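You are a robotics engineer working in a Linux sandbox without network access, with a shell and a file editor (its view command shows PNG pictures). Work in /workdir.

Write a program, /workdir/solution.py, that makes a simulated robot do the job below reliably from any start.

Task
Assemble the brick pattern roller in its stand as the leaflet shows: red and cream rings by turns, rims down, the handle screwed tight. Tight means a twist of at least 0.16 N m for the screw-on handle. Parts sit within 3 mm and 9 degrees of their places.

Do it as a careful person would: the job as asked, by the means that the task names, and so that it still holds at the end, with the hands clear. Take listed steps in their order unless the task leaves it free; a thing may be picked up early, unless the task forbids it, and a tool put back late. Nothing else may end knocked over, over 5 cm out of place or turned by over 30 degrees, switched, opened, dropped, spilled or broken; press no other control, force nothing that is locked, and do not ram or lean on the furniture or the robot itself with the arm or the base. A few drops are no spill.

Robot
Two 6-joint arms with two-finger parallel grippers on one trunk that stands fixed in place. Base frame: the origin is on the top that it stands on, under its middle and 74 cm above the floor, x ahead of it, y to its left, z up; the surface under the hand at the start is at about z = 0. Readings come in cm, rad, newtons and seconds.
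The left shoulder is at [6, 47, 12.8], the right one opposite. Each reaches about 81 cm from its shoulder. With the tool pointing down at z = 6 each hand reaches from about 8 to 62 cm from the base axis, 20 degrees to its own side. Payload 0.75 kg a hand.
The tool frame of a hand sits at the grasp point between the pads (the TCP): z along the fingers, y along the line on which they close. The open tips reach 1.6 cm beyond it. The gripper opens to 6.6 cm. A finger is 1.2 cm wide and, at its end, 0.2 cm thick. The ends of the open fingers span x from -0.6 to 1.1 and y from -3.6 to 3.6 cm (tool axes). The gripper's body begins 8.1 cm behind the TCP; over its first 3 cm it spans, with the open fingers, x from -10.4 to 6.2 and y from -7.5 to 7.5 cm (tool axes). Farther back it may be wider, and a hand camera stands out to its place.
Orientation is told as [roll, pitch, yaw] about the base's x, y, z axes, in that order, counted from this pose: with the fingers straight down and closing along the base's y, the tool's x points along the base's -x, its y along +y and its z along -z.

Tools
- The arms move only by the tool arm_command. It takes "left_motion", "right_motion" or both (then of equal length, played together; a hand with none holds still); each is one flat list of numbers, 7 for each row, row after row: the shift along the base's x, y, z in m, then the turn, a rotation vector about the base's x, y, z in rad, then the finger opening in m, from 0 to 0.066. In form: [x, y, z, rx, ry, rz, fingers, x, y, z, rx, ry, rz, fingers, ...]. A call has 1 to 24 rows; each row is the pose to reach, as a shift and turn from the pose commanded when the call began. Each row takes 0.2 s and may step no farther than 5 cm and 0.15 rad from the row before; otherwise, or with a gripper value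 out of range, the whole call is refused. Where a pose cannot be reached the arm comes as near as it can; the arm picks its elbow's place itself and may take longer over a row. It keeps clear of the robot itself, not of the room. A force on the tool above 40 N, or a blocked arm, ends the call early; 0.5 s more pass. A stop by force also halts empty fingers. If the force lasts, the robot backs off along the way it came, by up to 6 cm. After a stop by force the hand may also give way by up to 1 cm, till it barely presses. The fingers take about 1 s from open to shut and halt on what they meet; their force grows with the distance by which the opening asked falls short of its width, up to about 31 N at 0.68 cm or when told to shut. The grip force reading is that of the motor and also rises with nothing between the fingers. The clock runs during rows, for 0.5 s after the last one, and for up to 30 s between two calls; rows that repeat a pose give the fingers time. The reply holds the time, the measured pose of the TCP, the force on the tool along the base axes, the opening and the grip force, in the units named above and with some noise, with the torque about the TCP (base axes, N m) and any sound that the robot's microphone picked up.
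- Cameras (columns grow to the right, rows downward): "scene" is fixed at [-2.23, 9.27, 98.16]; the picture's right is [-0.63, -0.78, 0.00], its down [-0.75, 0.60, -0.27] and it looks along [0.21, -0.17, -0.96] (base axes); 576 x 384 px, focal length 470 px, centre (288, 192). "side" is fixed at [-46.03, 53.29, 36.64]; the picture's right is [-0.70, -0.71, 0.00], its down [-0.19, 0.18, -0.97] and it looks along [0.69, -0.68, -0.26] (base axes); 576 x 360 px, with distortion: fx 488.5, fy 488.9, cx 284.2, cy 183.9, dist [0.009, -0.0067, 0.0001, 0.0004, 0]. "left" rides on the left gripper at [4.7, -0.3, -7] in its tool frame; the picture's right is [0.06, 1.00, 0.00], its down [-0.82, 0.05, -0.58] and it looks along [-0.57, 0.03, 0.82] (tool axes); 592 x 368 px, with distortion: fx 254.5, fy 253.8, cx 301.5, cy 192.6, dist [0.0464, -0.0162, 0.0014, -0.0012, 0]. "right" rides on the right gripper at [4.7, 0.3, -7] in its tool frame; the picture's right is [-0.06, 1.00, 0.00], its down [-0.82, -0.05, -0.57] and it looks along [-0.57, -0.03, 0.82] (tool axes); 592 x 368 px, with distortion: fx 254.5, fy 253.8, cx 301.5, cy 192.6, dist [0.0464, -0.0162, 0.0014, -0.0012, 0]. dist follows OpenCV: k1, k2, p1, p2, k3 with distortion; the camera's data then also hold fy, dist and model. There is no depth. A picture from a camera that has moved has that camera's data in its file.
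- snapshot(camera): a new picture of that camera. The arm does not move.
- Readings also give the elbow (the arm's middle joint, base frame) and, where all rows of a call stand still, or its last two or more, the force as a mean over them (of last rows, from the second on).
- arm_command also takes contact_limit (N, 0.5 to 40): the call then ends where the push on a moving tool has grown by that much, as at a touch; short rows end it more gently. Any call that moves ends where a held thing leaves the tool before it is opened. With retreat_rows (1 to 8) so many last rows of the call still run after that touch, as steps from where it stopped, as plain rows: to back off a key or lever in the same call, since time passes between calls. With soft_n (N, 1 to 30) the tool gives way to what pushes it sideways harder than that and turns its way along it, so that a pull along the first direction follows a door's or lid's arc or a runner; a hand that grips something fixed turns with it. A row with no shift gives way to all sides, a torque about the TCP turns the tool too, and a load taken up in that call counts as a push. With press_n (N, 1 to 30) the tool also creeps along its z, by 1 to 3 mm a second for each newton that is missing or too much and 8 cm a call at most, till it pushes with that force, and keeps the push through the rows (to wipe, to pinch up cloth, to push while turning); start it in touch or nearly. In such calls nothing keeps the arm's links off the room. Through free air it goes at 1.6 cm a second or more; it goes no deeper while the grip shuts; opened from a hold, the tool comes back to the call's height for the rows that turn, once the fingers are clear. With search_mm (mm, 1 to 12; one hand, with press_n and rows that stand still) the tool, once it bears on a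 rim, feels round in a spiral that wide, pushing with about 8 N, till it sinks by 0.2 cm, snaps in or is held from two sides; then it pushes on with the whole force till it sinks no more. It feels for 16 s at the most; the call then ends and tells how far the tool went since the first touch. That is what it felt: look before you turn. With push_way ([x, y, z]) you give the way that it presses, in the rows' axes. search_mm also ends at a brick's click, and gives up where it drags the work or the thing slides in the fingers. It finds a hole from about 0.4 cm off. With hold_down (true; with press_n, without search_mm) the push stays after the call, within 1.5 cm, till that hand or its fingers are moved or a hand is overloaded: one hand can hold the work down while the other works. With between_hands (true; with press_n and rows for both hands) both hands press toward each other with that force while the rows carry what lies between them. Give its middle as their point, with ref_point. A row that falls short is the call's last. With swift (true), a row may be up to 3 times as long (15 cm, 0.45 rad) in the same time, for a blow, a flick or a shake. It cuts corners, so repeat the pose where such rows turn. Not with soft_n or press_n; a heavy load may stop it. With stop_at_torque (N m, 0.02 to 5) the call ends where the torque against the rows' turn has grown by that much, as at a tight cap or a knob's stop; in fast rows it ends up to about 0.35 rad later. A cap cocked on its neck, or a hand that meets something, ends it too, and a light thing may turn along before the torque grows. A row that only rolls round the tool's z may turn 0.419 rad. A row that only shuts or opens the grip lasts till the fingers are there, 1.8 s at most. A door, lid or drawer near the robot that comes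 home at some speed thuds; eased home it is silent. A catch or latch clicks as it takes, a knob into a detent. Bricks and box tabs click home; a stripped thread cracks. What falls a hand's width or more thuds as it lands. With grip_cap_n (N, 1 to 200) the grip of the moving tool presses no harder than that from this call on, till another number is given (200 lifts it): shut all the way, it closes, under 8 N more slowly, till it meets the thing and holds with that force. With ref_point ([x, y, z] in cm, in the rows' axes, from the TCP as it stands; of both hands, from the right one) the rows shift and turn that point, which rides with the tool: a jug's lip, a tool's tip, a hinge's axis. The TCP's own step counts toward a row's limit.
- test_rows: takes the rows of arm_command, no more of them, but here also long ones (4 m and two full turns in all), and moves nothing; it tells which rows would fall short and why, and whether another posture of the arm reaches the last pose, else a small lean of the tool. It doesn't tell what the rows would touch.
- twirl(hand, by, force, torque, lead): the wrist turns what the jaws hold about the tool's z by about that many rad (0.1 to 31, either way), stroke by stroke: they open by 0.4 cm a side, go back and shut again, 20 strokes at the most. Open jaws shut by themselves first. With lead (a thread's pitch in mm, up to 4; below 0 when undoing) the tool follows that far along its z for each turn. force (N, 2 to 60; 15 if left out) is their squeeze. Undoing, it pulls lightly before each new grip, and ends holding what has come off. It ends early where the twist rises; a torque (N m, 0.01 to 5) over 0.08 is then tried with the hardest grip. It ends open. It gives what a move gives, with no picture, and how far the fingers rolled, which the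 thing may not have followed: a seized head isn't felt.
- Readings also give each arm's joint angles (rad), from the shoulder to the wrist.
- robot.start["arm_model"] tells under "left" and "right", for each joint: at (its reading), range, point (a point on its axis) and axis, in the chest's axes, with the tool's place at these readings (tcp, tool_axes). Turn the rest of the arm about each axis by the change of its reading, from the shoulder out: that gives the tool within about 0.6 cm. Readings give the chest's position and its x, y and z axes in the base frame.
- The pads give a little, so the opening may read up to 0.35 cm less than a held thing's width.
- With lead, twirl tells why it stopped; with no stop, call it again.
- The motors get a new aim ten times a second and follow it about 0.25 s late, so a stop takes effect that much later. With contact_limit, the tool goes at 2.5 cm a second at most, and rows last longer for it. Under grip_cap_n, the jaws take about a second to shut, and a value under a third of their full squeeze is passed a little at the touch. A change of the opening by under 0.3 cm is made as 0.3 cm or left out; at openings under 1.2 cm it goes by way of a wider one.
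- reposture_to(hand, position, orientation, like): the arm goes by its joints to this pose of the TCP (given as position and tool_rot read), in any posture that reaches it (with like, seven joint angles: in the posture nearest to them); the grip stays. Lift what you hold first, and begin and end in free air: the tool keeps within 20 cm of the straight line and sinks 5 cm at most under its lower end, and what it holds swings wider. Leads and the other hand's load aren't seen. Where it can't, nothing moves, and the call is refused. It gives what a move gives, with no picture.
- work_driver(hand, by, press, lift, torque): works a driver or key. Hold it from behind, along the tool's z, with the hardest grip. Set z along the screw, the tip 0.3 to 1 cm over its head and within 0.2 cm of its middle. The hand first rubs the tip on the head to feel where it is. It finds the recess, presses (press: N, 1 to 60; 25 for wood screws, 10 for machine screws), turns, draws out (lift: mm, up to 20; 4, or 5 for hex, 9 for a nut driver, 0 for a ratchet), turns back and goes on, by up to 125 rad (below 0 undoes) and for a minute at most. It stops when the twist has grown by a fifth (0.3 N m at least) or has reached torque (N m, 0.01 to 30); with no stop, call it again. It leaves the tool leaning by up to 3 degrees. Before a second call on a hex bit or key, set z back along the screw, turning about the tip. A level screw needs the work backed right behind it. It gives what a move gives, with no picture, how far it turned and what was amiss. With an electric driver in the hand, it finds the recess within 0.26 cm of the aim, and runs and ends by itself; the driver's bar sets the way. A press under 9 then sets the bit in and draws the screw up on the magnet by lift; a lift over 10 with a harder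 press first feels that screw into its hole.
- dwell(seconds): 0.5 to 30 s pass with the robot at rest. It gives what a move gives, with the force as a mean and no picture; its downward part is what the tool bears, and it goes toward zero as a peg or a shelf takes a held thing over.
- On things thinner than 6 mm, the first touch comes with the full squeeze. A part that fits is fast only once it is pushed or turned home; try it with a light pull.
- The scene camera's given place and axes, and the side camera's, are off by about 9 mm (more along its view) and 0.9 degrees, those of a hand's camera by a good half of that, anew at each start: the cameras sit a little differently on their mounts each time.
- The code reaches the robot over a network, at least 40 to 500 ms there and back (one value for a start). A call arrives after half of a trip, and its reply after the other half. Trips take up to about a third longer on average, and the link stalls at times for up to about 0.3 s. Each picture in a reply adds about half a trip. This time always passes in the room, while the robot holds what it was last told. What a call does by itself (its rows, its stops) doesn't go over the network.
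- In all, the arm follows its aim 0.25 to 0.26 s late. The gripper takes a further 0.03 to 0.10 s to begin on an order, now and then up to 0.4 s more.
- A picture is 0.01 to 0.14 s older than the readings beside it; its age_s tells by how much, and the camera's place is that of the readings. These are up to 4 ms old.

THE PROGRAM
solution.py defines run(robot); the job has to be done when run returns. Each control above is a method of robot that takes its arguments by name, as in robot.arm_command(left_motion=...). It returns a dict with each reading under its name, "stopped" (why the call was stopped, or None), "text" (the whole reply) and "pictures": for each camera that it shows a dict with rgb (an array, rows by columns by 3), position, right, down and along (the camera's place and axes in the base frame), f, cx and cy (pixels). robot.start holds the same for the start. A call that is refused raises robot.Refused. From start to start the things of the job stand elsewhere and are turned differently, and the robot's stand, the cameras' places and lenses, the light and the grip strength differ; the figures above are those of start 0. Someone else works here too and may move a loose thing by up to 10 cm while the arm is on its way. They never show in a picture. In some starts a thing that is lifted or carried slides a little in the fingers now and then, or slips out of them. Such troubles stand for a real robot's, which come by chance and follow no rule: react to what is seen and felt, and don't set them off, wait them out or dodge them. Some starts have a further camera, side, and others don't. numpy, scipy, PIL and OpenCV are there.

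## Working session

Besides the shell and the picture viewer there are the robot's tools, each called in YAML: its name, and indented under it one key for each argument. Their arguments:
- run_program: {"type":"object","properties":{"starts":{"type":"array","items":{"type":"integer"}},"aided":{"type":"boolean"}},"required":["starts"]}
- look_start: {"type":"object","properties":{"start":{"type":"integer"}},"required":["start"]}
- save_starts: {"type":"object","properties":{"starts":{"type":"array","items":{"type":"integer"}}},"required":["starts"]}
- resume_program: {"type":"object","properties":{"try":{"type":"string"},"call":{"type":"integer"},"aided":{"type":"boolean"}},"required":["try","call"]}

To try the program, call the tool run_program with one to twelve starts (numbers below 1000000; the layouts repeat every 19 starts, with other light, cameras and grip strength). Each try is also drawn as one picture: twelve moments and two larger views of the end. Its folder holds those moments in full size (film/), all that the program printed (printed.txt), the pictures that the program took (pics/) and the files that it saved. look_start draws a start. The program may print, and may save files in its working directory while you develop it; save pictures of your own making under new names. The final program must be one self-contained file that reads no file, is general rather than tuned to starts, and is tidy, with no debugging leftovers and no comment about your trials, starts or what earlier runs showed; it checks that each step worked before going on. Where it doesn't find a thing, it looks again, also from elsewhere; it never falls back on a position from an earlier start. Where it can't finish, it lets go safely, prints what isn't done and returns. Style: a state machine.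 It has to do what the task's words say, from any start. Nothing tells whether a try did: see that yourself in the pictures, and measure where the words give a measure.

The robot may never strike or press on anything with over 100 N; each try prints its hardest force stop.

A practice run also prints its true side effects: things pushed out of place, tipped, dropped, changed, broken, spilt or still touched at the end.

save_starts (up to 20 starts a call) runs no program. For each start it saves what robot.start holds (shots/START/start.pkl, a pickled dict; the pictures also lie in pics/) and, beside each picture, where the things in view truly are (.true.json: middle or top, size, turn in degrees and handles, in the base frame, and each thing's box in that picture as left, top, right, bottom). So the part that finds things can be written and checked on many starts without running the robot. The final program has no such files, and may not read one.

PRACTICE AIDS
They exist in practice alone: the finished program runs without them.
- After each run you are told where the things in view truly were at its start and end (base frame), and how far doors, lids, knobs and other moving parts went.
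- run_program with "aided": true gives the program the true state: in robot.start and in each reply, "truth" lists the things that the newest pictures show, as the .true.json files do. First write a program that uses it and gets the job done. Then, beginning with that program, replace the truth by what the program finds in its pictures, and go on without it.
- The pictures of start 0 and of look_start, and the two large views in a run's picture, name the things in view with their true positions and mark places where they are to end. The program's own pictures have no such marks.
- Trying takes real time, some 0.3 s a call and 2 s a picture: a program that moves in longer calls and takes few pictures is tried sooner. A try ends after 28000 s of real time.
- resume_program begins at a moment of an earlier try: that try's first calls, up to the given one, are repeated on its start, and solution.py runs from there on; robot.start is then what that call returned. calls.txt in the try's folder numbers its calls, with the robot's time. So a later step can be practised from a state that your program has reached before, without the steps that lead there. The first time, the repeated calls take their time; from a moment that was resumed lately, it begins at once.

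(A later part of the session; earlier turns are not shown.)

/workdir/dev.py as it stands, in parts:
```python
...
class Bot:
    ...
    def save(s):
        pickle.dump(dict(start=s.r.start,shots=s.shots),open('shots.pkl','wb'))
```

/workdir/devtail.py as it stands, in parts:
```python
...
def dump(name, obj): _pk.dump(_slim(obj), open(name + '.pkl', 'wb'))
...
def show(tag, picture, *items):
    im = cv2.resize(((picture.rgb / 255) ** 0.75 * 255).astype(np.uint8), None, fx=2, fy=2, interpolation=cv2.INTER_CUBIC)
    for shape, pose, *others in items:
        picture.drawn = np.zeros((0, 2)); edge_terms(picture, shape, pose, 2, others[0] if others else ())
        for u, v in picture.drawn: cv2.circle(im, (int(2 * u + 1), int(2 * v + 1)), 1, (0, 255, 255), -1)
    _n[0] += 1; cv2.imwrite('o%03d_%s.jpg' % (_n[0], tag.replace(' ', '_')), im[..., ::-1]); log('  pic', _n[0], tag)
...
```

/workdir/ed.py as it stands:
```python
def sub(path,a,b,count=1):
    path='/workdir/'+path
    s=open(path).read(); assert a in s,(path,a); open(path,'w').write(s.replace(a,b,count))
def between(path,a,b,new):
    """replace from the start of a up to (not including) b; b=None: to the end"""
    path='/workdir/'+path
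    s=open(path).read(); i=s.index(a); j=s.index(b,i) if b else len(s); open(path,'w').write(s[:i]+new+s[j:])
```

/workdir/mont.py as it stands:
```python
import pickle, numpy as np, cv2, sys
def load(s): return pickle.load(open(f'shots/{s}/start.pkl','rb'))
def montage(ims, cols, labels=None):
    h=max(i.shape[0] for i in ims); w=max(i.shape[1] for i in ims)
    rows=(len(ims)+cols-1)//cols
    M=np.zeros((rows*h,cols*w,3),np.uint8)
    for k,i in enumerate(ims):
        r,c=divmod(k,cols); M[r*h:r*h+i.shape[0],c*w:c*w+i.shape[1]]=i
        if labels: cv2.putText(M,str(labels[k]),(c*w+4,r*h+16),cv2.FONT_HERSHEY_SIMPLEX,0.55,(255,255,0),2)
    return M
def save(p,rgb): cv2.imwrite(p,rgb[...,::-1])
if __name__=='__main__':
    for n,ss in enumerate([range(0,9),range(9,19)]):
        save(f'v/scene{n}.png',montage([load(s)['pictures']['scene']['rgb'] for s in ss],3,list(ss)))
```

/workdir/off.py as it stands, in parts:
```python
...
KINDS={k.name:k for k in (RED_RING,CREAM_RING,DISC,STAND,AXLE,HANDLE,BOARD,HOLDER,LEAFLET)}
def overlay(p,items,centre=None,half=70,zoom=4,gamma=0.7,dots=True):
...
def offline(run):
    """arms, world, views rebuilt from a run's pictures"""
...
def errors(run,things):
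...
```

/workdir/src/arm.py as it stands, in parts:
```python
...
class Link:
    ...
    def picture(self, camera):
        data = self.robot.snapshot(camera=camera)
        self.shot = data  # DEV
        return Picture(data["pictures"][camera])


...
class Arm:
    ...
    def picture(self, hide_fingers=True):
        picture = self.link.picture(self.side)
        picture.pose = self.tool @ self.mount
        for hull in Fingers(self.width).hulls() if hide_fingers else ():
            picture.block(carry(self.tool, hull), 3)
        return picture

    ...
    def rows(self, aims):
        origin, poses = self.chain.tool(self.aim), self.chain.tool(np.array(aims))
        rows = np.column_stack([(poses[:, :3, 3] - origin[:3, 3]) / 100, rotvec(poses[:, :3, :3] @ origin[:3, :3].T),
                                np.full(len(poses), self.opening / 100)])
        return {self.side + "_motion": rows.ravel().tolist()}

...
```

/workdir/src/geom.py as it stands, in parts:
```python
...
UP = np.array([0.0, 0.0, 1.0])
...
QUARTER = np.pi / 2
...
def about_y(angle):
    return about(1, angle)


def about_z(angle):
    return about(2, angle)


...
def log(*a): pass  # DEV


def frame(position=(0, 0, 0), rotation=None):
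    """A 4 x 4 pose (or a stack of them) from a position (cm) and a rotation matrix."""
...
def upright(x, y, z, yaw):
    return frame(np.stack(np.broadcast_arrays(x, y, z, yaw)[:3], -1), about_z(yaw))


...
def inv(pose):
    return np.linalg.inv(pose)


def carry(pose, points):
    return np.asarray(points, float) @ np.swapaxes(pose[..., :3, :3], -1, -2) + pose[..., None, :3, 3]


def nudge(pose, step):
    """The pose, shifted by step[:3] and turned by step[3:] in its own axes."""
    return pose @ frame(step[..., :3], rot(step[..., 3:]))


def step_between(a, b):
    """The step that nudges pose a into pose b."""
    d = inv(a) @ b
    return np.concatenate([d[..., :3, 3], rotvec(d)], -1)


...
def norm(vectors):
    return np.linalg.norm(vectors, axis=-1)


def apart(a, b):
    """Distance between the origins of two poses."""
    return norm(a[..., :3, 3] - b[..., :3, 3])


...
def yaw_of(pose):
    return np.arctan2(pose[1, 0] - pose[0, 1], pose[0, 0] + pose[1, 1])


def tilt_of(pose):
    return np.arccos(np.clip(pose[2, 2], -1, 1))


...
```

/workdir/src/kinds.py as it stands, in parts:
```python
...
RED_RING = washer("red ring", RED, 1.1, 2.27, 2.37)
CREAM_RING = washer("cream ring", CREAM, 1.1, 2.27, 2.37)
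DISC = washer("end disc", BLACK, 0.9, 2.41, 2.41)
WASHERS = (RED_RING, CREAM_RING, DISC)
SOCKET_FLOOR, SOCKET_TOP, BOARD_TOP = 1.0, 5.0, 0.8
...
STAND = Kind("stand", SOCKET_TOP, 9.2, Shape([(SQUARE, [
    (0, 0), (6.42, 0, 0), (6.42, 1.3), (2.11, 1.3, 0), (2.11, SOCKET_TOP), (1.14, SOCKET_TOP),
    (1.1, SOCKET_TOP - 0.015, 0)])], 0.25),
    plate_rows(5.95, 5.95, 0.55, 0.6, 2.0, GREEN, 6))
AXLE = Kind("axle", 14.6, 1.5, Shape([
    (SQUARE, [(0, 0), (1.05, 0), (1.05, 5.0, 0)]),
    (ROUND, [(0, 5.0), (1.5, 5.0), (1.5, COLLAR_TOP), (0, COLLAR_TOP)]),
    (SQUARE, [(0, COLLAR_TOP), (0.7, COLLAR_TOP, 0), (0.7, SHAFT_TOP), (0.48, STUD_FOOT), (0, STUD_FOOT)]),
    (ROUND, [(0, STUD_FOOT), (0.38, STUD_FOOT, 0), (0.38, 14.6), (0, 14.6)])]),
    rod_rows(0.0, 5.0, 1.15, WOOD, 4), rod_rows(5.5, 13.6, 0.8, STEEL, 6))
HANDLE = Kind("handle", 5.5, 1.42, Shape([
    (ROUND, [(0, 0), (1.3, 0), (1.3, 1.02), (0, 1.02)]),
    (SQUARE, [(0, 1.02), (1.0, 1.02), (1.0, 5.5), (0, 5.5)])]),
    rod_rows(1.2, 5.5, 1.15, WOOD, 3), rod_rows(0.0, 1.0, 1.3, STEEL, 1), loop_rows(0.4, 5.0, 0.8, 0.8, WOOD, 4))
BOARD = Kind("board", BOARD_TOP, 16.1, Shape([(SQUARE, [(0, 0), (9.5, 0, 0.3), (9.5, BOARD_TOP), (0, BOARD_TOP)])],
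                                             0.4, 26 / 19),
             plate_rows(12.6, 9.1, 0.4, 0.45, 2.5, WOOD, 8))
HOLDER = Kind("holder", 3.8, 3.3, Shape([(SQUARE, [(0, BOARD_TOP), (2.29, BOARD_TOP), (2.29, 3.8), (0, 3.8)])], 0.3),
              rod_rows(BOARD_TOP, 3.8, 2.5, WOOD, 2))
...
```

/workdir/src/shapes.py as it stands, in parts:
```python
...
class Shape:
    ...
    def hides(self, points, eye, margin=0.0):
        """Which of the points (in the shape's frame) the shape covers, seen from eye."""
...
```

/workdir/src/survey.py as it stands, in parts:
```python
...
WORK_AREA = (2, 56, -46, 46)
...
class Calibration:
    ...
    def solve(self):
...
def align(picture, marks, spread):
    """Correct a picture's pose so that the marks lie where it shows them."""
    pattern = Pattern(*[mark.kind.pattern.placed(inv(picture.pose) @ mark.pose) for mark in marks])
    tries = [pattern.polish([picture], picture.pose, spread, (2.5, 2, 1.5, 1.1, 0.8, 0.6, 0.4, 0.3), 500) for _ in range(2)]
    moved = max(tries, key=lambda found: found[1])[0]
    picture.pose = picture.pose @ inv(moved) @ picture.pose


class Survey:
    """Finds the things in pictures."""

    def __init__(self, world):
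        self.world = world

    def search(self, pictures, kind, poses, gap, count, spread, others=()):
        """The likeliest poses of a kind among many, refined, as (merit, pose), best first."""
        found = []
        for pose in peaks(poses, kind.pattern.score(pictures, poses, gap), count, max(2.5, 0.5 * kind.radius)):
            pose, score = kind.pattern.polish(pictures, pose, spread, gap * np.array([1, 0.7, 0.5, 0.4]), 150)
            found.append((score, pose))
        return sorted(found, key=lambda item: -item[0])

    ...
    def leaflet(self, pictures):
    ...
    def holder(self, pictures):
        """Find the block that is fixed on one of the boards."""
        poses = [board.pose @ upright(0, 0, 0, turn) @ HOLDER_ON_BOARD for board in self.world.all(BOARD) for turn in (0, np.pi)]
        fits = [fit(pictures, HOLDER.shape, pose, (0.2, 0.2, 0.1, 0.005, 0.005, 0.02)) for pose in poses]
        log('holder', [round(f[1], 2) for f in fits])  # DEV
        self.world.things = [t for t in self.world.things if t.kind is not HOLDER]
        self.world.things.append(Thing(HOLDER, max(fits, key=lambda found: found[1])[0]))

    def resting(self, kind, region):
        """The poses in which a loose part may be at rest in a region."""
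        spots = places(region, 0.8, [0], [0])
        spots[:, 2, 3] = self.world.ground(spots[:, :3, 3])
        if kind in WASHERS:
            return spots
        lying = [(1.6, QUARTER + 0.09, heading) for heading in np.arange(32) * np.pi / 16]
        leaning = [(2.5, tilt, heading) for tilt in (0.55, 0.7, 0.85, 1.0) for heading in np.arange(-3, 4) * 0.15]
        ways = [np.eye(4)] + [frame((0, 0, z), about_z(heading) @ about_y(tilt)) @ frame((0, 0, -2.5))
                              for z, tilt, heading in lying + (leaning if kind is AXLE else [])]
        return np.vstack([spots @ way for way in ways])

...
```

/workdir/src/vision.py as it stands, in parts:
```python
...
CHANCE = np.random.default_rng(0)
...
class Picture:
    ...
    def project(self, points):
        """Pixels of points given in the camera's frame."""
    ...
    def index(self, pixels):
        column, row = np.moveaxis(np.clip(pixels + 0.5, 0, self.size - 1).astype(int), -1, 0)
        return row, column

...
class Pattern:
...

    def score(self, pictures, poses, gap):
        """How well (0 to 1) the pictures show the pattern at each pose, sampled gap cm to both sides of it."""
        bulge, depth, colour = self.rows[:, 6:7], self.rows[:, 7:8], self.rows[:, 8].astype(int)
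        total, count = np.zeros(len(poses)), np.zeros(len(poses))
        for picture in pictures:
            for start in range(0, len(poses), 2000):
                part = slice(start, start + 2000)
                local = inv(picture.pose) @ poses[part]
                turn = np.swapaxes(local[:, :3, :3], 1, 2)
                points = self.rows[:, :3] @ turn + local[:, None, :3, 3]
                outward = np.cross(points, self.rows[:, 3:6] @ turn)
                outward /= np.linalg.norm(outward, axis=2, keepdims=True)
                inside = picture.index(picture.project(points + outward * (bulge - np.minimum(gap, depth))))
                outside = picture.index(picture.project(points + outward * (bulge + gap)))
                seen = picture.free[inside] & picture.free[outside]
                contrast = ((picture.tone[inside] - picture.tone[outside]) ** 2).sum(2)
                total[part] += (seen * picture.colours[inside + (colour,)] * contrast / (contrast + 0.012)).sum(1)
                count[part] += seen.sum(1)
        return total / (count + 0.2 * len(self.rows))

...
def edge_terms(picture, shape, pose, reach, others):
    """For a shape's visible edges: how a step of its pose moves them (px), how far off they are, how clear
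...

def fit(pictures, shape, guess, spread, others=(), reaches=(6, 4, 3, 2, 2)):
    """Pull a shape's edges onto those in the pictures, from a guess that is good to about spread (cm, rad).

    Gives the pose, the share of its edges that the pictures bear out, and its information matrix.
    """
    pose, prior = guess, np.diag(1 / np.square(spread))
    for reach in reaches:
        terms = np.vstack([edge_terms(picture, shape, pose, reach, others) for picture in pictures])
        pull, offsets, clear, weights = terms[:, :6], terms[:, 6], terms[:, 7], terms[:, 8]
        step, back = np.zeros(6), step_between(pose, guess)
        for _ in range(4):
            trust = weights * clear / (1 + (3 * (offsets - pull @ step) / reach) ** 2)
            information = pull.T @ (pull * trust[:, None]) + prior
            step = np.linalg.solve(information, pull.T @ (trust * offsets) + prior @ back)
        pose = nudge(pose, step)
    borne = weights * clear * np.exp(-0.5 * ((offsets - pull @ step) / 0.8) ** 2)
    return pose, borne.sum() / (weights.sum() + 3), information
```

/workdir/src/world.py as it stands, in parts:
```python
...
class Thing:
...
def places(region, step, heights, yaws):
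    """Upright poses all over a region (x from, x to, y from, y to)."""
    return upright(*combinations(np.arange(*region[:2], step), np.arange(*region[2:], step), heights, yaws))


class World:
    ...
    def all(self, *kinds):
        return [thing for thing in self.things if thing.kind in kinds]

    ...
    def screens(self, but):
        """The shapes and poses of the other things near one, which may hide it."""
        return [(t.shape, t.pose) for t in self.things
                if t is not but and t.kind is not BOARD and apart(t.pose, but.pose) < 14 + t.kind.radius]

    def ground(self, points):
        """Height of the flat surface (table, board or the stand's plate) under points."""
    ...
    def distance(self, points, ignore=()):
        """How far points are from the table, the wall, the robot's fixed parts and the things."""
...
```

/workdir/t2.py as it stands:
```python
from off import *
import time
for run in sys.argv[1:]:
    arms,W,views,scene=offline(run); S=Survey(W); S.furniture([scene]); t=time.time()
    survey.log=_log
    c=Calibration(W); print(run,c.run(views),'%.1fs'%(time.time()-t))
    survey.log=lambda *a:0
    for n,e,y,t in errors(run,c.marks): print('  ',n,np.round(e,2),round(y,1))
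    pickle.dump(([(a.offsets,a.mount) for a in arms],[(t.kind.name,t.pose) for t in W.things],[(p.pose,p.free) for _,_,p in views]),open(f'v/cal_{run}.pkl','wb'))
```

```bash
cd /workdir && sed -i 's/\b_log\b/plog/g' off.py t2.py && export OMP_NUM_THREADS=1 OPENBLAS_NUM_THREADS=1; (python t2.py 014_start206 014_start198 014_start201 014_start191 > v/o1.txt &  python t2.py 014_start194 014_start197 014_start203 013_start120 013_start3 > v/o2.txt; wait); cat v/o1.txt v/o2.txt | sed 's/\] \[ *-\?0\..*//' | cut -c1-330
```

```text
fingers left [0.9, 0.9, 0.9, 0.9] 0.91 [ 0.901  0.479 -0.504]
fingers right [0.94, 0.94, 0.94, 0.94] 0.94 [ 0.173 -0.31  -0.41 ]
calibration [3, 3, 2, 3, 3, 3, 3, 3, 3, 2, 3, 3, 3, 3] [1.6 0.9 0.7 0.5 1.1 0.4 1.  3.2 1.4 2.3 1.6 1.  3.4 1.5 1.3 4.2 1.3 1.2 1.3 0.4 0.8 2.9 0.9 0.3 1.  1.2 1.1 1.9 1.8 2.7 1.4 1.1 1.9 1.9 2.  2.9 0.7 1.4 2.9 1.5 2.2 1.2
014_start206 True 5.6s
   board [ 0.13 -0.02  0.04] -1.1
   board [0.82 0.01 0.01] -1.1
   stand [ 0.39  0.1  -0.07] -1.4
fingers left [0.93, 0.93, 0.93, 0.93] 0.93 [ 0.022  0.206 -0.069]
fingers right [0.95, 0.95, 0.95, 0.95] 0.96 [-0.518 -0.468  0.6  ]
calibration [3, 3, 2, 3, 3, 3, 3, 3, 3, 3, 3, 3, 3, 3] [1.7 0.5 0.7 0.7 1.4 0.2 0.7 2.3 0.8 0.9 0.7 1.  2.5 0.9 0.6 4.3 1.6 0.5 3.3 1.6 1.2 3.4 0.5 0.3 1.9 1.2 0.9 2.4 0.6 0.1 2.5 0.6 0.3 3.9 0.8 0.3 2.7 0.3 1.3 2.6 1.  1.9 2.7
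014_start198 True 5.8s
   board [0.19 0.07 0.04] 0.4
   board [-0.04  0.17  0.08] 0.2
   stand [ 0.08  0.16 -0.18] 0.1
fingers left [0.92, 0.92, 0.92, 0.92] 0.89 [ 0.112 -0.01  -0.103]
fingers right [0.93, 0.93, 0.93, 0.93] 0.93 [-0.569 -0.239  0.342]
calibration [3, 3, 2, 3, 3, 3, 3, 3, 3, 2, 3, 3, 3, 3] [1.4 1.  0.6 0.5 1.2 0.5 0.6 1.4 0.5 0.6 0.4 1.1 2.2 0.9 0.5 2.  1.2 0.7 2.5 1.  0.8 2.5 0.4 0.4 1.  1.2 0.2 2.2 0.8 1.9 0.9 1.3 2.8 0.4 0.7 1.8 0.5 1.  1.2 0.9 0.9 1.8
014_start201 True 5.3s
   board [ 0.3   0.13 -0.02] 0.5
   board [-0.05  0.16  0.03] 0.7
   stand [ 0.01  0.22 -0.08] 0.4
fingers left [0.88, 0.88, 0.88, 0.88] 0.92 [-0.069  0.062 -0.865]
fingers right [0.92, 0.92, 0.92, 0.92] 0.89 [-1.039  0.371 -0.152]
calibration [3, 2, 2, 3, 3, 3, 3, 3, 3, 2, 3, 3, 3, 3] [2.1 3.1 1.7 0.9 1.7 1.7 2.6 2.  2.3 1.1 2.2 2.  1.  2.9 2.3 1.4 1.6 2.5 1.4 1.9 2.1 1.  1.  0.8 1.4 0.9 2.1 0.9 2.1 1.1 1.4 2.4 1.  1.  1.6 0.9 1.5 4.1 0.9 1.4 1.9
014_start191 True 5.5s
   board [ 0.3  -0.04 -0.01] 0.0
   board [0.21 0.   0.05] -0.3
   stand [ 0.23 -0.21 -0.11] 0.4
fingers left [0.95, 0.95, 0.95, 0.95] 0.94 [-0.233  0.229  0.863]
fingers right [0.91, 0.91, 0.91, 0.91] 0.94 [ 0.165 -0.075 -0.143]
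calibration [3, 3, 2, 3, 3, 3, 3, 3, 3, 2, 3, 3, 3, 3
014_start194 True 5.4s
   board [0.14 0.34 0.02] 0.2
   board [-0.01  0.42  0.05] 0.2
   stand [ 0.02  0.18 -0.09] -0.1
fingers left [0.92, 0.92, 0.92, 0.92] 0.94 [-0.64  -0.405  0.034]
fingers right [0.95, 0.95, 0.95, 0.95] 0.95 [-0.011  0.224  0.366]
calibration [3, 3, 2, 3, 3, 3, 3, 3, 3, 2, 3, 3, 3, 3] [2.4 0.9 0.5 0.9 1.9 0.1 1.  3.6 0.7 4.8 0.5 1.2 1.6 1.2 1.2 1.  1.1 1.1 2.5 1.2 1.1 2.3 0.4 0.4 1.1 1.2 1.1 1.7 0.6 0.7 1.2 0.9 1.  0.8 0.8 1.5 0.7 1.  3.8 1.4 0.7 1.7
014_start197 True 5.6s
   board [-0.23 -0.05  0.  ] 0.5
   board [-0.56  0.01  0.05] 0.4
   stand [-0.47  0.03 -0.12] 0.0
fingers left [0.93, 0.93, 0.94, 0.93] 0.96 [-0.313  0.01  -0.384]
fingers right [0.94, 0.94, 0.94, 0.94] 0.94 [-0.349  0.299 -0.034]
calibration [3, 2, 2, 3, 3, 3, 3, 3, 3, 2, 3, 3, 3, 3] [1.7 1.7 0.2 0.9 2.3 1.2 2.  0.7 1.1 0.7 1.7 1.  1.  1.  1.5 1.3 0.9 2.7 1.4 1.4 2.4 1.  0.7 1.5 1.5 1.1 2.  0.9 2.1 1.3 1.5 2.9 0.3 0.4 0.7 1.  1.6 4.5 0.8 1.1 2.1
014_start203 True 5.3s
   board [-0.14 -0.1   0.02] -0.1
   board [-0.1   0.01  0.05] -0.2
   stand [-0.08  0.01 -0.14] -0.3
fingers left [0.9, 0.9, 0.9, 0.9] 0.95 [ 0.013 -0.353  0.022]
fingers right [0.94, 0.94, 0.94, 0.94] 0.94 [-0.126 -0.03  -0.268]
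calibration [3, 3, 3, 3, 3, 3, 3, 3, 3, 2, 3, 3, 3, 3] [2.3 1.6 1.2 1.  2.4 0.1 1.2 2.9 0.9 1.2 1.1 1.2 1.7 2.5 1.1 0.9 2.7 1.4 1.3 2.2 1.1 1.  2.3 1.3 0.5 2.3 1.9 1.7 1.9 1.7 1.6 1.2 1.5 3.  1.  1.3 2.4 1.2 1.7 2.7 0.8 1.3 1.8
013_start120 True 5.2s
   board [-0.07  0.1   0.03] -0.5
   board [0.21 0.19 0.05] -0.5
   stand [ 0.01  0.04 -0.19] -0.2
fingers left [0.91, 0.91, 0.91, 0.91] 0.93 [ 0.097 -0.269 -0.456]
fingers right [0.88, 0.89, 0.88, 0.89] 0.89 [0.526 0.518 0.082]
calibration [3, 2, 3, 3, 3, 3, 3, 3, 3, 3, 3, 3, 3, 3] [1.2 1.3 0.6 0.6 1.9 1.4 2.7 1.1 1.1 1.1 0.6 0.8 2.5 1.4 1.4 2.2 0.7 0.7 3.3 2.2 1.8 2.9 0.6 0.8 2.9 0.7 0.6 1.7 1.1 0.5 2.4 0.7 0.5 2.1 0.5 0.6 2.3 0.5 0.5 4.5 1.2 0.9 2. 
013_start3 True 5.5s
   board [-0.19  0.24  0.02] 0.2
   board [-0.33  0.25  0.03] 0.2
   stand [-0.21  0.27 -0.08] -0.2
```

```bash
cd /workdir && python - <<'EOF'
from ed import *
sub('src/kinds.py','(0, 0), (6.42, 0, 0), (6.42, 1.3), (2.11, 1.3, 0)','(0, 0), (6.44, 0, 0), (6.44, 1.2), (2.11, 1.2, 0)')
between('src/vision.py','def fit(',None,'''def fit(pictures, shape, guess, spread, others=(), reaches=(6, 4, 3, 2, 2), start=None):
    """Pull a shape's edges onto those in the pictures, from a guess that is good to about spread (cm, rad).

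    Gives the pose, the share of its edges that the pictures bear out, and its information matrix.
    """
    pose, prior = guess if start is None else start, np.diag(1 / np.square(spread))
    for reach in reaches:
        terms = np.vstack([edge_terms(picture, shape, pose, reach, others) for picture in pictures])
        pull, offsets, clear, weights = terms[:, :6], terms[:, 6], terms[:, 7], terms[:, 8]
        step, back = np.zeros(6), step_between(pose, guess)
        for _ in range(4):
            trust = weights * clear / (1 + (3 * (offsets - pull @ step) / reach) ** 2)
            information = pull.T @ (pull * trust[:, None]) + prior
            step = np.linalg.solve(information, pull.T @ (trust * offsets) + prior @ back)
        pose = nudge(pose, step)
    borne = weights * clear * np.exp(-0.5 * ((offsets - pull @ step) / 0.8) ** 2)
    return pose, borne.sum() / (weights.sum() + 3), information


def best_fit(pictures, shape, guess, spread, others=(), tries=16):
    """Like fit, but from many starts round the guess and then round the best pose so far."""
    best = fit(pictures, shape, guess, spread, others)
    for k in range(tries):
        start = nudge(guess if k < tries / 2 else best[0], CHANCE.normal(size=6) * spread * (1 if k < tries / 2 else 0.5))
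        found = fit(pictures, shape, guess, spread, others, (8, 5, 3, 2), start)
        best = max(best, found, key=lambda item: item[1] - 0.004 * np.sum((step_between(guess, item[0]) / spread) ** 2))
    return fit(pictures, shape, guess, spread, others, (3, 2, 2), best[0])
''')
between('src/survey.py','    def resting(self',None,'''    def resting(self, kind):
        """The poses in which a loose part may be at rest, one array for each way of resting."""
        spots = places(WORK_AREA, 0.8, [0], [0])
        spots[:, 2, 3] = self.world.ground(spots[:, :3, 3])
        if kind in WASHERS:
            return [spots]
        lying = [(1.6, QUARTER + 0.09, heading) for heading in np.arange(32) * np.pi / 16]
        leaning = [(2.5, tilt, heading) for tilt in (0.55, 0.7, 0.85, 1.0) for heading in np.arange(-3, 4) * 0.15]
        return [spots] + [np.vstack([spots @ frame((0, 0, z), about_z(heading) @ about_y(tilt)) @ frame((0, 0, -2.5))
                                     for z, tilt, heading in way]) for way in (lying, leaning)[:1 + (kind is AXLE)]]

    def refine(self, pictures, thing, spread, tries=8):
        """Fit a part, whatever its turn about its axis. Gives how well the pictures bear it out (0 to 2)."""
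        others = self.world.screens(thing)
        pose = best_fit(pictures, thing.shape, thing.pose, np.r_[spread, 0.3], others, tries)[0]
        turned = [fit(pictures, thing.shape, pose @ upright(0, 0, 0, turn), (0.1, 0.1, 0.1, 0.02, 0.02, 0.2), others, (3, 2, 2))
                  for turn in np.arange(-3, 3) * QUARTER / 6]
        pose = max(turned, key=lambda found: found[1])[0]
        turn = upright(0, 0, 0, yaw_of(inv(thing.pose) @ pose))
        thing.pose, support, _ = fit(pictures, thing.shape, thing.pose @ turn, np.r_[np.full(3, max(spread[:3])), spread[3:], 0.5],
                                     others, (3, 2, 2), pose)
        thing.support = support  # DEV
        return support + thing.kind.pattern.score(pictures, thing.pose[None], 0.35, others)[0]

    def candidates(self, pictures, kind, count):
        """Likely parts of a kind, each with its merit."""
        poses = [holder.pose @ frame((0, 0, SOCKET_FLOOR)) for holder in self.world.all(HOLDER) if kind is AXLE]
        for way in self.resting(kind):
            inner = carry(way, [(1.5, 0, kind.height) if kind in WASHERS else (0, 0, 3.0)])[:, 0]
            suits, seen = np.sum([(p.free[at] * p.colours[at + (int(kind.pattern.rows[0, 8]),)], p.free[at])
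                                  for p in pictures for at in [p.index(p.project(carry(inv(p.pose), inner)))]], 0)
            way = way[suits > 0.35 * seen]
            way = way[self.world.distance(carry(way, [(0, 0, kind.height / 2 + 0.3)]), tuple(self.world.all(BOARD)))[:, 0] > 0]
            poses += [pose for _, pose in self.search(pictures, kind, way, 0.7, count + 2, (0.4, 0.4, 0.4, 0.08, 0.08, 0))]
        things = [Thing(kind, pose) for pose in poses]
        return [(self.refine(nearest(pictures, thing), thing, (0.4, 0.4, 0.4, 0.12, 0.12)), thing) for thing in things]

    def parts(self, pictures, kinds):
        """Add to the world the parts of the listed kinds that the pictures show. False if one is missing."""
        found = sum((self.candidates(pictures, kind, kinds.count(kind)) for kind in dict.fromkeys(kinds)), [])
        missing, taken = list(kinds), []
        for merit, thing in sorted(found, key=lambda item: -item[0]):
            core = carry(thing.pose, np.outer(np.linspace(0.2, 0.8, 5) * thing.kind.height, UP))
            ok = 0  # DEV
            if thing.kind in missing and merit > 0.9 and all(t.shape.distance(carry(inv(t.pose), core)).min() > 0.3 for t in taken):
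                missing.remove(thing.kind)
                taken.append(thing)
                ok = 1  # DEV
            if merit > 0.8: log('  part', '*' * ok, thing.kind.name, '%.2f %.2f' % (merit, thing.support), np.round(thing.pose[:3, 3], 1), round(np.degrees(tilt_of(thing.pose))))  # DEV
        self.world.things += taken
        return not missing
''')
sub('src/survey.py','class Survey:','''def nearest(pictures, thing, count=4):
    """The few pictures that show a thing best."""
    points = carry(thing.pose, thing.shape.points[::5])
    shown = [p.free[p.index(p.project(carry(inv(p.pose), points)))].mean() / apart(p.pose, thing.pose) for p in pictures]
    return [pictures[k] for k in np.argsort(shown)[::-1][:count]]


class Survey:''')
sub('src/vision.py','def score(self, pictures, poses, gap):','def score(self, pictures, poses, gap, others=()):')
sub('src/vision.py','''                seen = picture.free[inside] & picture.free[outside]
''','''                seen = picture.free[inside] & picture.free[outside]
                for other, place in others:
                    to_other = inv(place) @ picture.pose
                    seen &= ~other.hides(carry(to_other, points.reshape(-1, 3)), to_other[:3, 3]).reshape(seen.shape)
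''')
EOF
cat >> off.py <<'EOF'
def calibrated(run):
    arms,W,views,scene=offline(run); A,T,P=pickle.load(open(f'v/cal_{run}.pkl','rb'))
    for a,(o,m) in zip(arms,A): a.offsets,a.mount=o,m
    W.things=[Thing(KINDS[n],p) for n,p in T]
    for (_,_,p),(pose,free) in zip(views,P): p.pose,p.free=pose,free
    return arms,W,[v[2] for v in views],scene
RUNS='014_start206 014_start198 014_start201 014_start191 014_start194 014_start197 014_start203 013_start120 013_start3'.split()
STEPS = [AXLE, DISC] + 3 * [RED_RING, CREAM_RING] + [DISC, HANDLE]
EOF
cat > t3.py <<'EOF'
from off import *
import time
for run in sys.argv[1:]:
    arms,W,pics,scene=calibrated(run); S=Survey(W); t=time.time()
    align(scene, W.all(BOARD,STAND), (1, 1, 1, 0.015, 0.015, 0.015))
    S.leaflet(pics+[scene]); S.holder(pics)
    L=[]; survey.log=lambda *a:L.append(a)
    print(run,S.parts(pics,STEPS),'%.1fs'%(time.time()-t))
    print('  acc',[(a[2][:3],a[3]) for a in L if a[1]])
    P=[a[4] for a in L if a[1]]
    print('  rej',str([(a[2][:3],a[3],a[4],a[5]) for a in L if not a[1] and min(norm(a[4]-p) for p in P)>1]).replace('array',''))
    E=list(errors(run,W.all(*STEPS))); m=np.median([e[1] for e in E],0)
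    print('  err',np.round(m,1),[(n[:3],round(norm(e-m),1),round(y),round(t)) for n,e,y,t in E])
    pickle.dump([(t.kind.name,t.pose) for t in W.things],open(f'v/things_{run}.pkl','wb'))
EOF
export OMP_NUM_THREADS=1 OPENBLAS_NUM_THREADS=1; (python t3.py 014_start206 014_start198 014_start201 014_start191 > v/o1.txt &  python t3.py 014_start194 014_start197 014_start203 013_start120 013_start3 > v/o2.txt; wait); cat v/o1.txt v/o2.txt | tr -d "'" | cut -c1-400
```

```text
014_start206 False 24.6s
  acc [(cre, 1.48 0.55), (red, 1.45 0.64), (cre, 1.45 0.61), (cre, 1.45 0.65), (red, 1.36 0.63), (red, 1.35 0.62), (end, 1.35 0.61), (end, 1.30 0.65), (han, 1.19 0.58)]
  rej [(han, 1.12 0.57, ([ 11.5, -23. ,   0.9]), 3), (han, 1.10 0.51, ([ 32.6, -31. ,   1.8]), 86), (red, 1.07 0.45, ([19.6, 30.7, -0.2]), 2), (han, 1.07 0.52, ([ 11.9, -22.8,   0.8]), 6), (han, 1.00 0.43, ([ 30.5, -36.8,   3.3]), 102), (end, 0.97 0.51, ([13.3, 38.7, -0.1]), 23), (han, 0.95 0.44, ([ 11.3, -25.5,   0. ]), 6), (axl, 0.83 0.39, ([ 33.5, -33.8,  -0.4]), 19)]
  err [ 0.8 -0.1 -0. ] [(cre, 0.1, 0, 3), (red, 0.2, -2, 1), (cre, 0.3, 0, 4), (cre, 0.2, 0, 3), (red, 0.1, -2, 3), (red, 0.2, 1, 0), (end, 0.7, -1, 12), (end, 0.6, 0, 4), (han, 23.1, 0, 85)]
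014_start198 True 23.3s
  acc [(cre, 1.67 0.77), (cre, 1.64 0.74), (end, 1.60 0.73), (red, 1.57 0.74), (cre, 1.55 0.65), (end, 1.55 0.73), (red, 1.51 0.70), (red, 1.44 0.69), (axl, 1.36 0.71), (han, 1.29 0.67)]
  rej [(end, 1.46 0.71, ([ 6.1, 36. ,  0.5]), 19), (han, 1.26 0.67, ([ 47.9, -33.3,   1.8]), 88), (end, 1.22 0.62, ([11.5, 38.5,  0.1]), 18), (axl, 0.98 0.44, ([ 42.9, -34.5,   0.3]), 65), (han, 0.95 0.41, ([ 46.8, -31. ,   1.7]), 86), (axl, 0.91 0.39, ([ 43.5, -34.4,   0.3]), 33), (axl, 0.87 0.25, ([21. , 11.1,  1.1]), 95), (han, 0.84 0.34, ([ 36. , -31.1,   3.1]), 81), (han, 0.83 0.44, ([ 43.4, 
  err [0.  0.1 0. ] [(cre, 0.1, -1, 1), (cre, 0.0, 2, 1), (end, 0.2, -1, 3), (red, 0.1, 1, 1), (cre, 0.1, -3, 1), (end, 0.3, 0, 2), (red, 0.1, 0, 1), (red, 0.3, 1, -2), (axl, 0.2, 0, 0), (han, 0.4, -4, 2)]
014_start201 True 23.1s
  acc [(end, 1.58 0.71), (cre, 1.52 0.59), (cre, 1.52 0.63), (cre, 1.52 0.60), (end, 1.50 0.67), (red, 1.48 0.66), (red, 1.46 0.64), (axl, 1.40 0.67), (red, 1.34 0.62), (han, 1.01 0.61)]
  rej [(han, 1.23 0.61, ([ 41.9, -32. ,   1.7]), 89), (han, 1.23 0.61, ([ 41.9, -32. ,   1.7]), 89), (end, 1.14 0.65, ([ 8.3, 36.1,  0.5]), 22), (han, 0.95 0.38, ([ 41.1, -29.5,   2.2]), 93)]
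  err [ 0.1  0.1 -0. ] [(end, 0.2, 0, 2), (cre, 0.0, -1, 3), (cre, 0.3, -7, 3), (cre, 0.1, 1, 3), (end, 0.2, 0, 4), (red, 0.1, 1, 2), (red, 0.1, -1, 1), (axl, 0.4, 28, 0), (red, 0.2, -4, 1), (han, 0.3, 0, 2)]
014_start191 True 24.6s
  acc [(cre, 1.47 0.61), (cre, 1.43 0.55), (red, 1.42 0.60), (cre, 1.40 0.47), (end, 1.36 0.57), (red, 1.36 0.53), (end, 1.25 0.52), (red, 1.22 0.50), (han, 1.21 0.57), (axl, 0.95 0.40)]
  rej [(han, 1.10 0.52, ([ 11.8, -28.1,   0.5]), 0), (end, 1.06 0.50, ([ 14.9, -40.8,   0.3]), 25), (axl, 1.04 0.45, ([ 37.5, -23.1,   0.4]), 50), (han, 0.97 0.42, ([ 38.2, -22.7,  -0.1]), 10), (han, 0.82 0.29, ([ 40.1, -19.2,   2. ]), 95)]
  err [ 0.2  0.  -0.1] [(cre, 0.2, 0, -3), (cre, 0.3, 1, 3), (red, 0.2, 0, 1), (cre, 0.0, 2, 3), (end, 0.3, -1, 1), (red, 0.2, -1, 12), (end, 0.2, 0, 4), (red, 0.3, 0, 1), (han, 28.7, 17, 87), (axl, 7.5, 0, -78)]
014_start194 True 22.0s
  acc [(red, 1.56 0.73), (cre, 1.55 0.62), (end, 1.53 0.70), (cre, 1.53 0.61), (red, 1.50 0.68), (red, 1.49 0.68), (end, 1.48 0.67), (cre, 1.37 0.60), (axl, 1.33 0.65), (han, 1.24 0.63)]
  rej [(han, 1.22 0.55, ([ 43.8, -21.7,   3.9]), 114), (han, 1.22 0.58, ([ 38.3, -22.5,   0.7]), 54), (han, 1.01 0.36, ([ 40.5, -22.1,  -0.7]), 9), (han, 0.97 0.34, ([ 29.8, -29.5,  -0.4]), 10), (axl, 0.91 0.36, ([ 40.3, -22.2,   0.3]), 14), (axl, 0.88 0.33, ([ 38.6, -23. ,   1.3]), 55), (axl, 0.85 0.38, ([ 43. , -24.7,   2.5]), 97), (end, 0.81 0.34, ([  1.3, -39.6,   0.3]), 23)]
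  err [ 0.   0.4 -0. ] [(red, 0.1, 3, 3), (cre, 0.1, 1, 1), (end, 0.1, 0, 4), (cre, 0.3, 0, 1), (red, 0.1, -1, 2), (red, 0.2, 0, 1), (end, 0.1, -7, -1), (cre, 0.2, 5, -2), (axl, 0.2, 1, -2), (han, 0.2, -1, 3)]
014_start197 True 22.5s
  acc [(red, 1.56 0.70), (cre, 1.53 0.66), (red, 1.52 0.65), (end, 1.51 0.68), (red, 1.50 0.65), (end, 1.47 0.66), (cre, 1.39 0.60), (cre, 1.35 0.56), (han, 1.19 0.65), (axl, 1.18 0.64)]
  rej [(axl, 0.98 0.42, ([ 36.3, -23.3,   0.7]), 7), (han, 0.96 0.37, ([ 37.7, -26.8,   2.8]), 90), (axl, 0.89 0.45, ([ 51.7, -45.6,   0.4]), 4), (cre, 0.87 0.36, ([ 15.4, -37.6,   0.4]), 21), (han, 0.84 0.40, ([ 36. , -22.5,   0.9]), 2), (han, 0.84 0.35, ([ 37.8, -23.7,   2.3]), 93)]
  err [-0.5 -0.  -0. ] [(red, 0.1, -2, 1), (cre, 0.4, -2, 2), (red, 0.2, -2, 3), (end, 0.2, 0, 1), (red, 0.2, 3, 1), (end, 0.3, -1, 2), (cre, 0.0, 2, 2), (cre, 0.1, 5, 2), (han, 0.4, 0, 2), (axl, 0.4, 1, 0)]
014_start203 True 23.1s
  acc [(cre, 1.60 0.67), (red, 1.54 0.74), (cre, 1.53 0.66), (red, 1.53 0.70), (red, 1.52 0.71), (cre, 1.51 0.69), (end, 1.51 0.68), (end, 1.45 0.68), (han, 1.33 0.67), (axl, 0.99 0.41)]
  rej [(end, 1.03 0.57, ([ 6.1, 34.9,  0.1]), 20), (han, 0.94 0.45, ([ 11. , -32.7,   2.5]), 104), (end, 0.94 0.48, ([ 9.4, 35.6, -0.1]), 20), (han, 0.93 0.36, ([  9.8, -31.7,   3. ]), 105), (cre, 0.91 0.41, ([ 13.9, -37. ,   0.3]), 28), (axl, 0.90 0.34, ([ 38.5, -32. ,   0.5]), 10), (han, 0.86 0.37, ([ 11.2, -28.2,   1.7]), 19), (axl, 0.85 0.26, ([  9.7, -27.7,   3.1]), 105)]
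  err [-0.1 -0.1 -0.2] [(cre, 0.1, 0, 3), (red, 0.1, 0, 2), (cre, 0.3, 1, 2), (red, 0.3, 1, 2), (red, 0.1, 0, 1), (cre, 0.2, 1, -2), (end, 0.1, -1, 2), (end, 0.2, 0, 1), (han, 0.1, 1, 2), (axl, 6.2, -7, -61)]
013_start120 True 25.9s
  acc [(cre, 1.52 0.63), (red, 1.51 0.68), (cre, 1.51 0.59), (cre, 1.47 0.55), (red, 1.40 0.59), (end, 1.37 0.61), (end, 1.33 0.55), (red, 1.30 0.63), (axl, 1.26 0.48), (han, 1.20 0.64)]
  rej [(han, 1.21 0.53, ([ 38.8, -17.8,   3.4]), 118), (red, 0.94 0.40, ([ 5.7, 24.1, -1.2]), 16), (han, 0.86 0.42, ([ 38.7, -16.3,   2.4]), 105), (han, 0.83 0.34, ([ 10.4, -31.4,   3. ]), 104)]
  err [ 0.1  0.1 -0.2] [(cre, 0.3, 0, 2), (red, 0.3, 1, 1), (cre, 0.2, 1, 4), (cre, 0.0, -1, 2), (red, 0.2, -1, 1), (end, 0.3, 1, 8), (end, 0.1, 5, 0), (red, 0.2, 1, -1), (axl, 0.6, 2, -11), (han, 0.3, 1, 1)]
013_start3 False 23.3s
  acc [(cre, 1.52 0.60), (end, 1.47 0.76), (red, 1.46 0.63), (end, 1.45 0.67), (cre, 1.45 0.53), (cre, 1.45 0.66), (red, 1.41 0.62), (red, 1.38 0.59), (han, 1.18 0.68)]
  rej [(han, 0.91 0.35, ([  3.5, -25.5,   3. ]), 105), (axl, 0.86 0.61, ([ 20.2, -22.3,   1. ]), 0), (axl, 0.85 0.36, ([ 21.3, -27.8,   1.1]), 80), (han, 0.82 0.32, ([  4.6, -26.5,   3.1]), 106)]
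  err [-0.3  0.2 -0. ] [(cre, 0.1, 3, 3), (end, 0.2, -1, 1), (red, 0.0, 1, 3), (end, 0.2, 1, 5), (cre, 0.1, -1, 2), (cre, 0.2, -10, -3), (red, 0.2, 1, 1), (red, 0.1, -1, 1), (han, 0.2, 1, 1)]
```

```bash
cd /workdir && cat > t1.py <<'EOF'
from off import *
ims=[]
for run,kind,pose in (('013_start3',AXLE,upright(20.2,-22.3,1,0)),('014_start201',HANDLE,upright(11.7,-27.9,.8,0)),('014_start198',DISC,upright(6.1,36,.5,0)),('014_start203',AXLE,frame((36.9,-31.9,2.0),about_z(.19)@about_y(1.67))),('014_start206',AXLE,frame((32.8,-31.6,2.0),about_z(-1.53)@about_y(1.67)))):
    arms,W,pics,scene=calibrated(run); t=Thing(kind,pose)
    for p in nearest(pics,t): ims.append(overlay(p,[],carry(pose,[(0,0,kind.height/2)])[0],60,2))
save('v/a.png',montage(ims,4))
EOF
python t1.py
```

```text
(no output)
```

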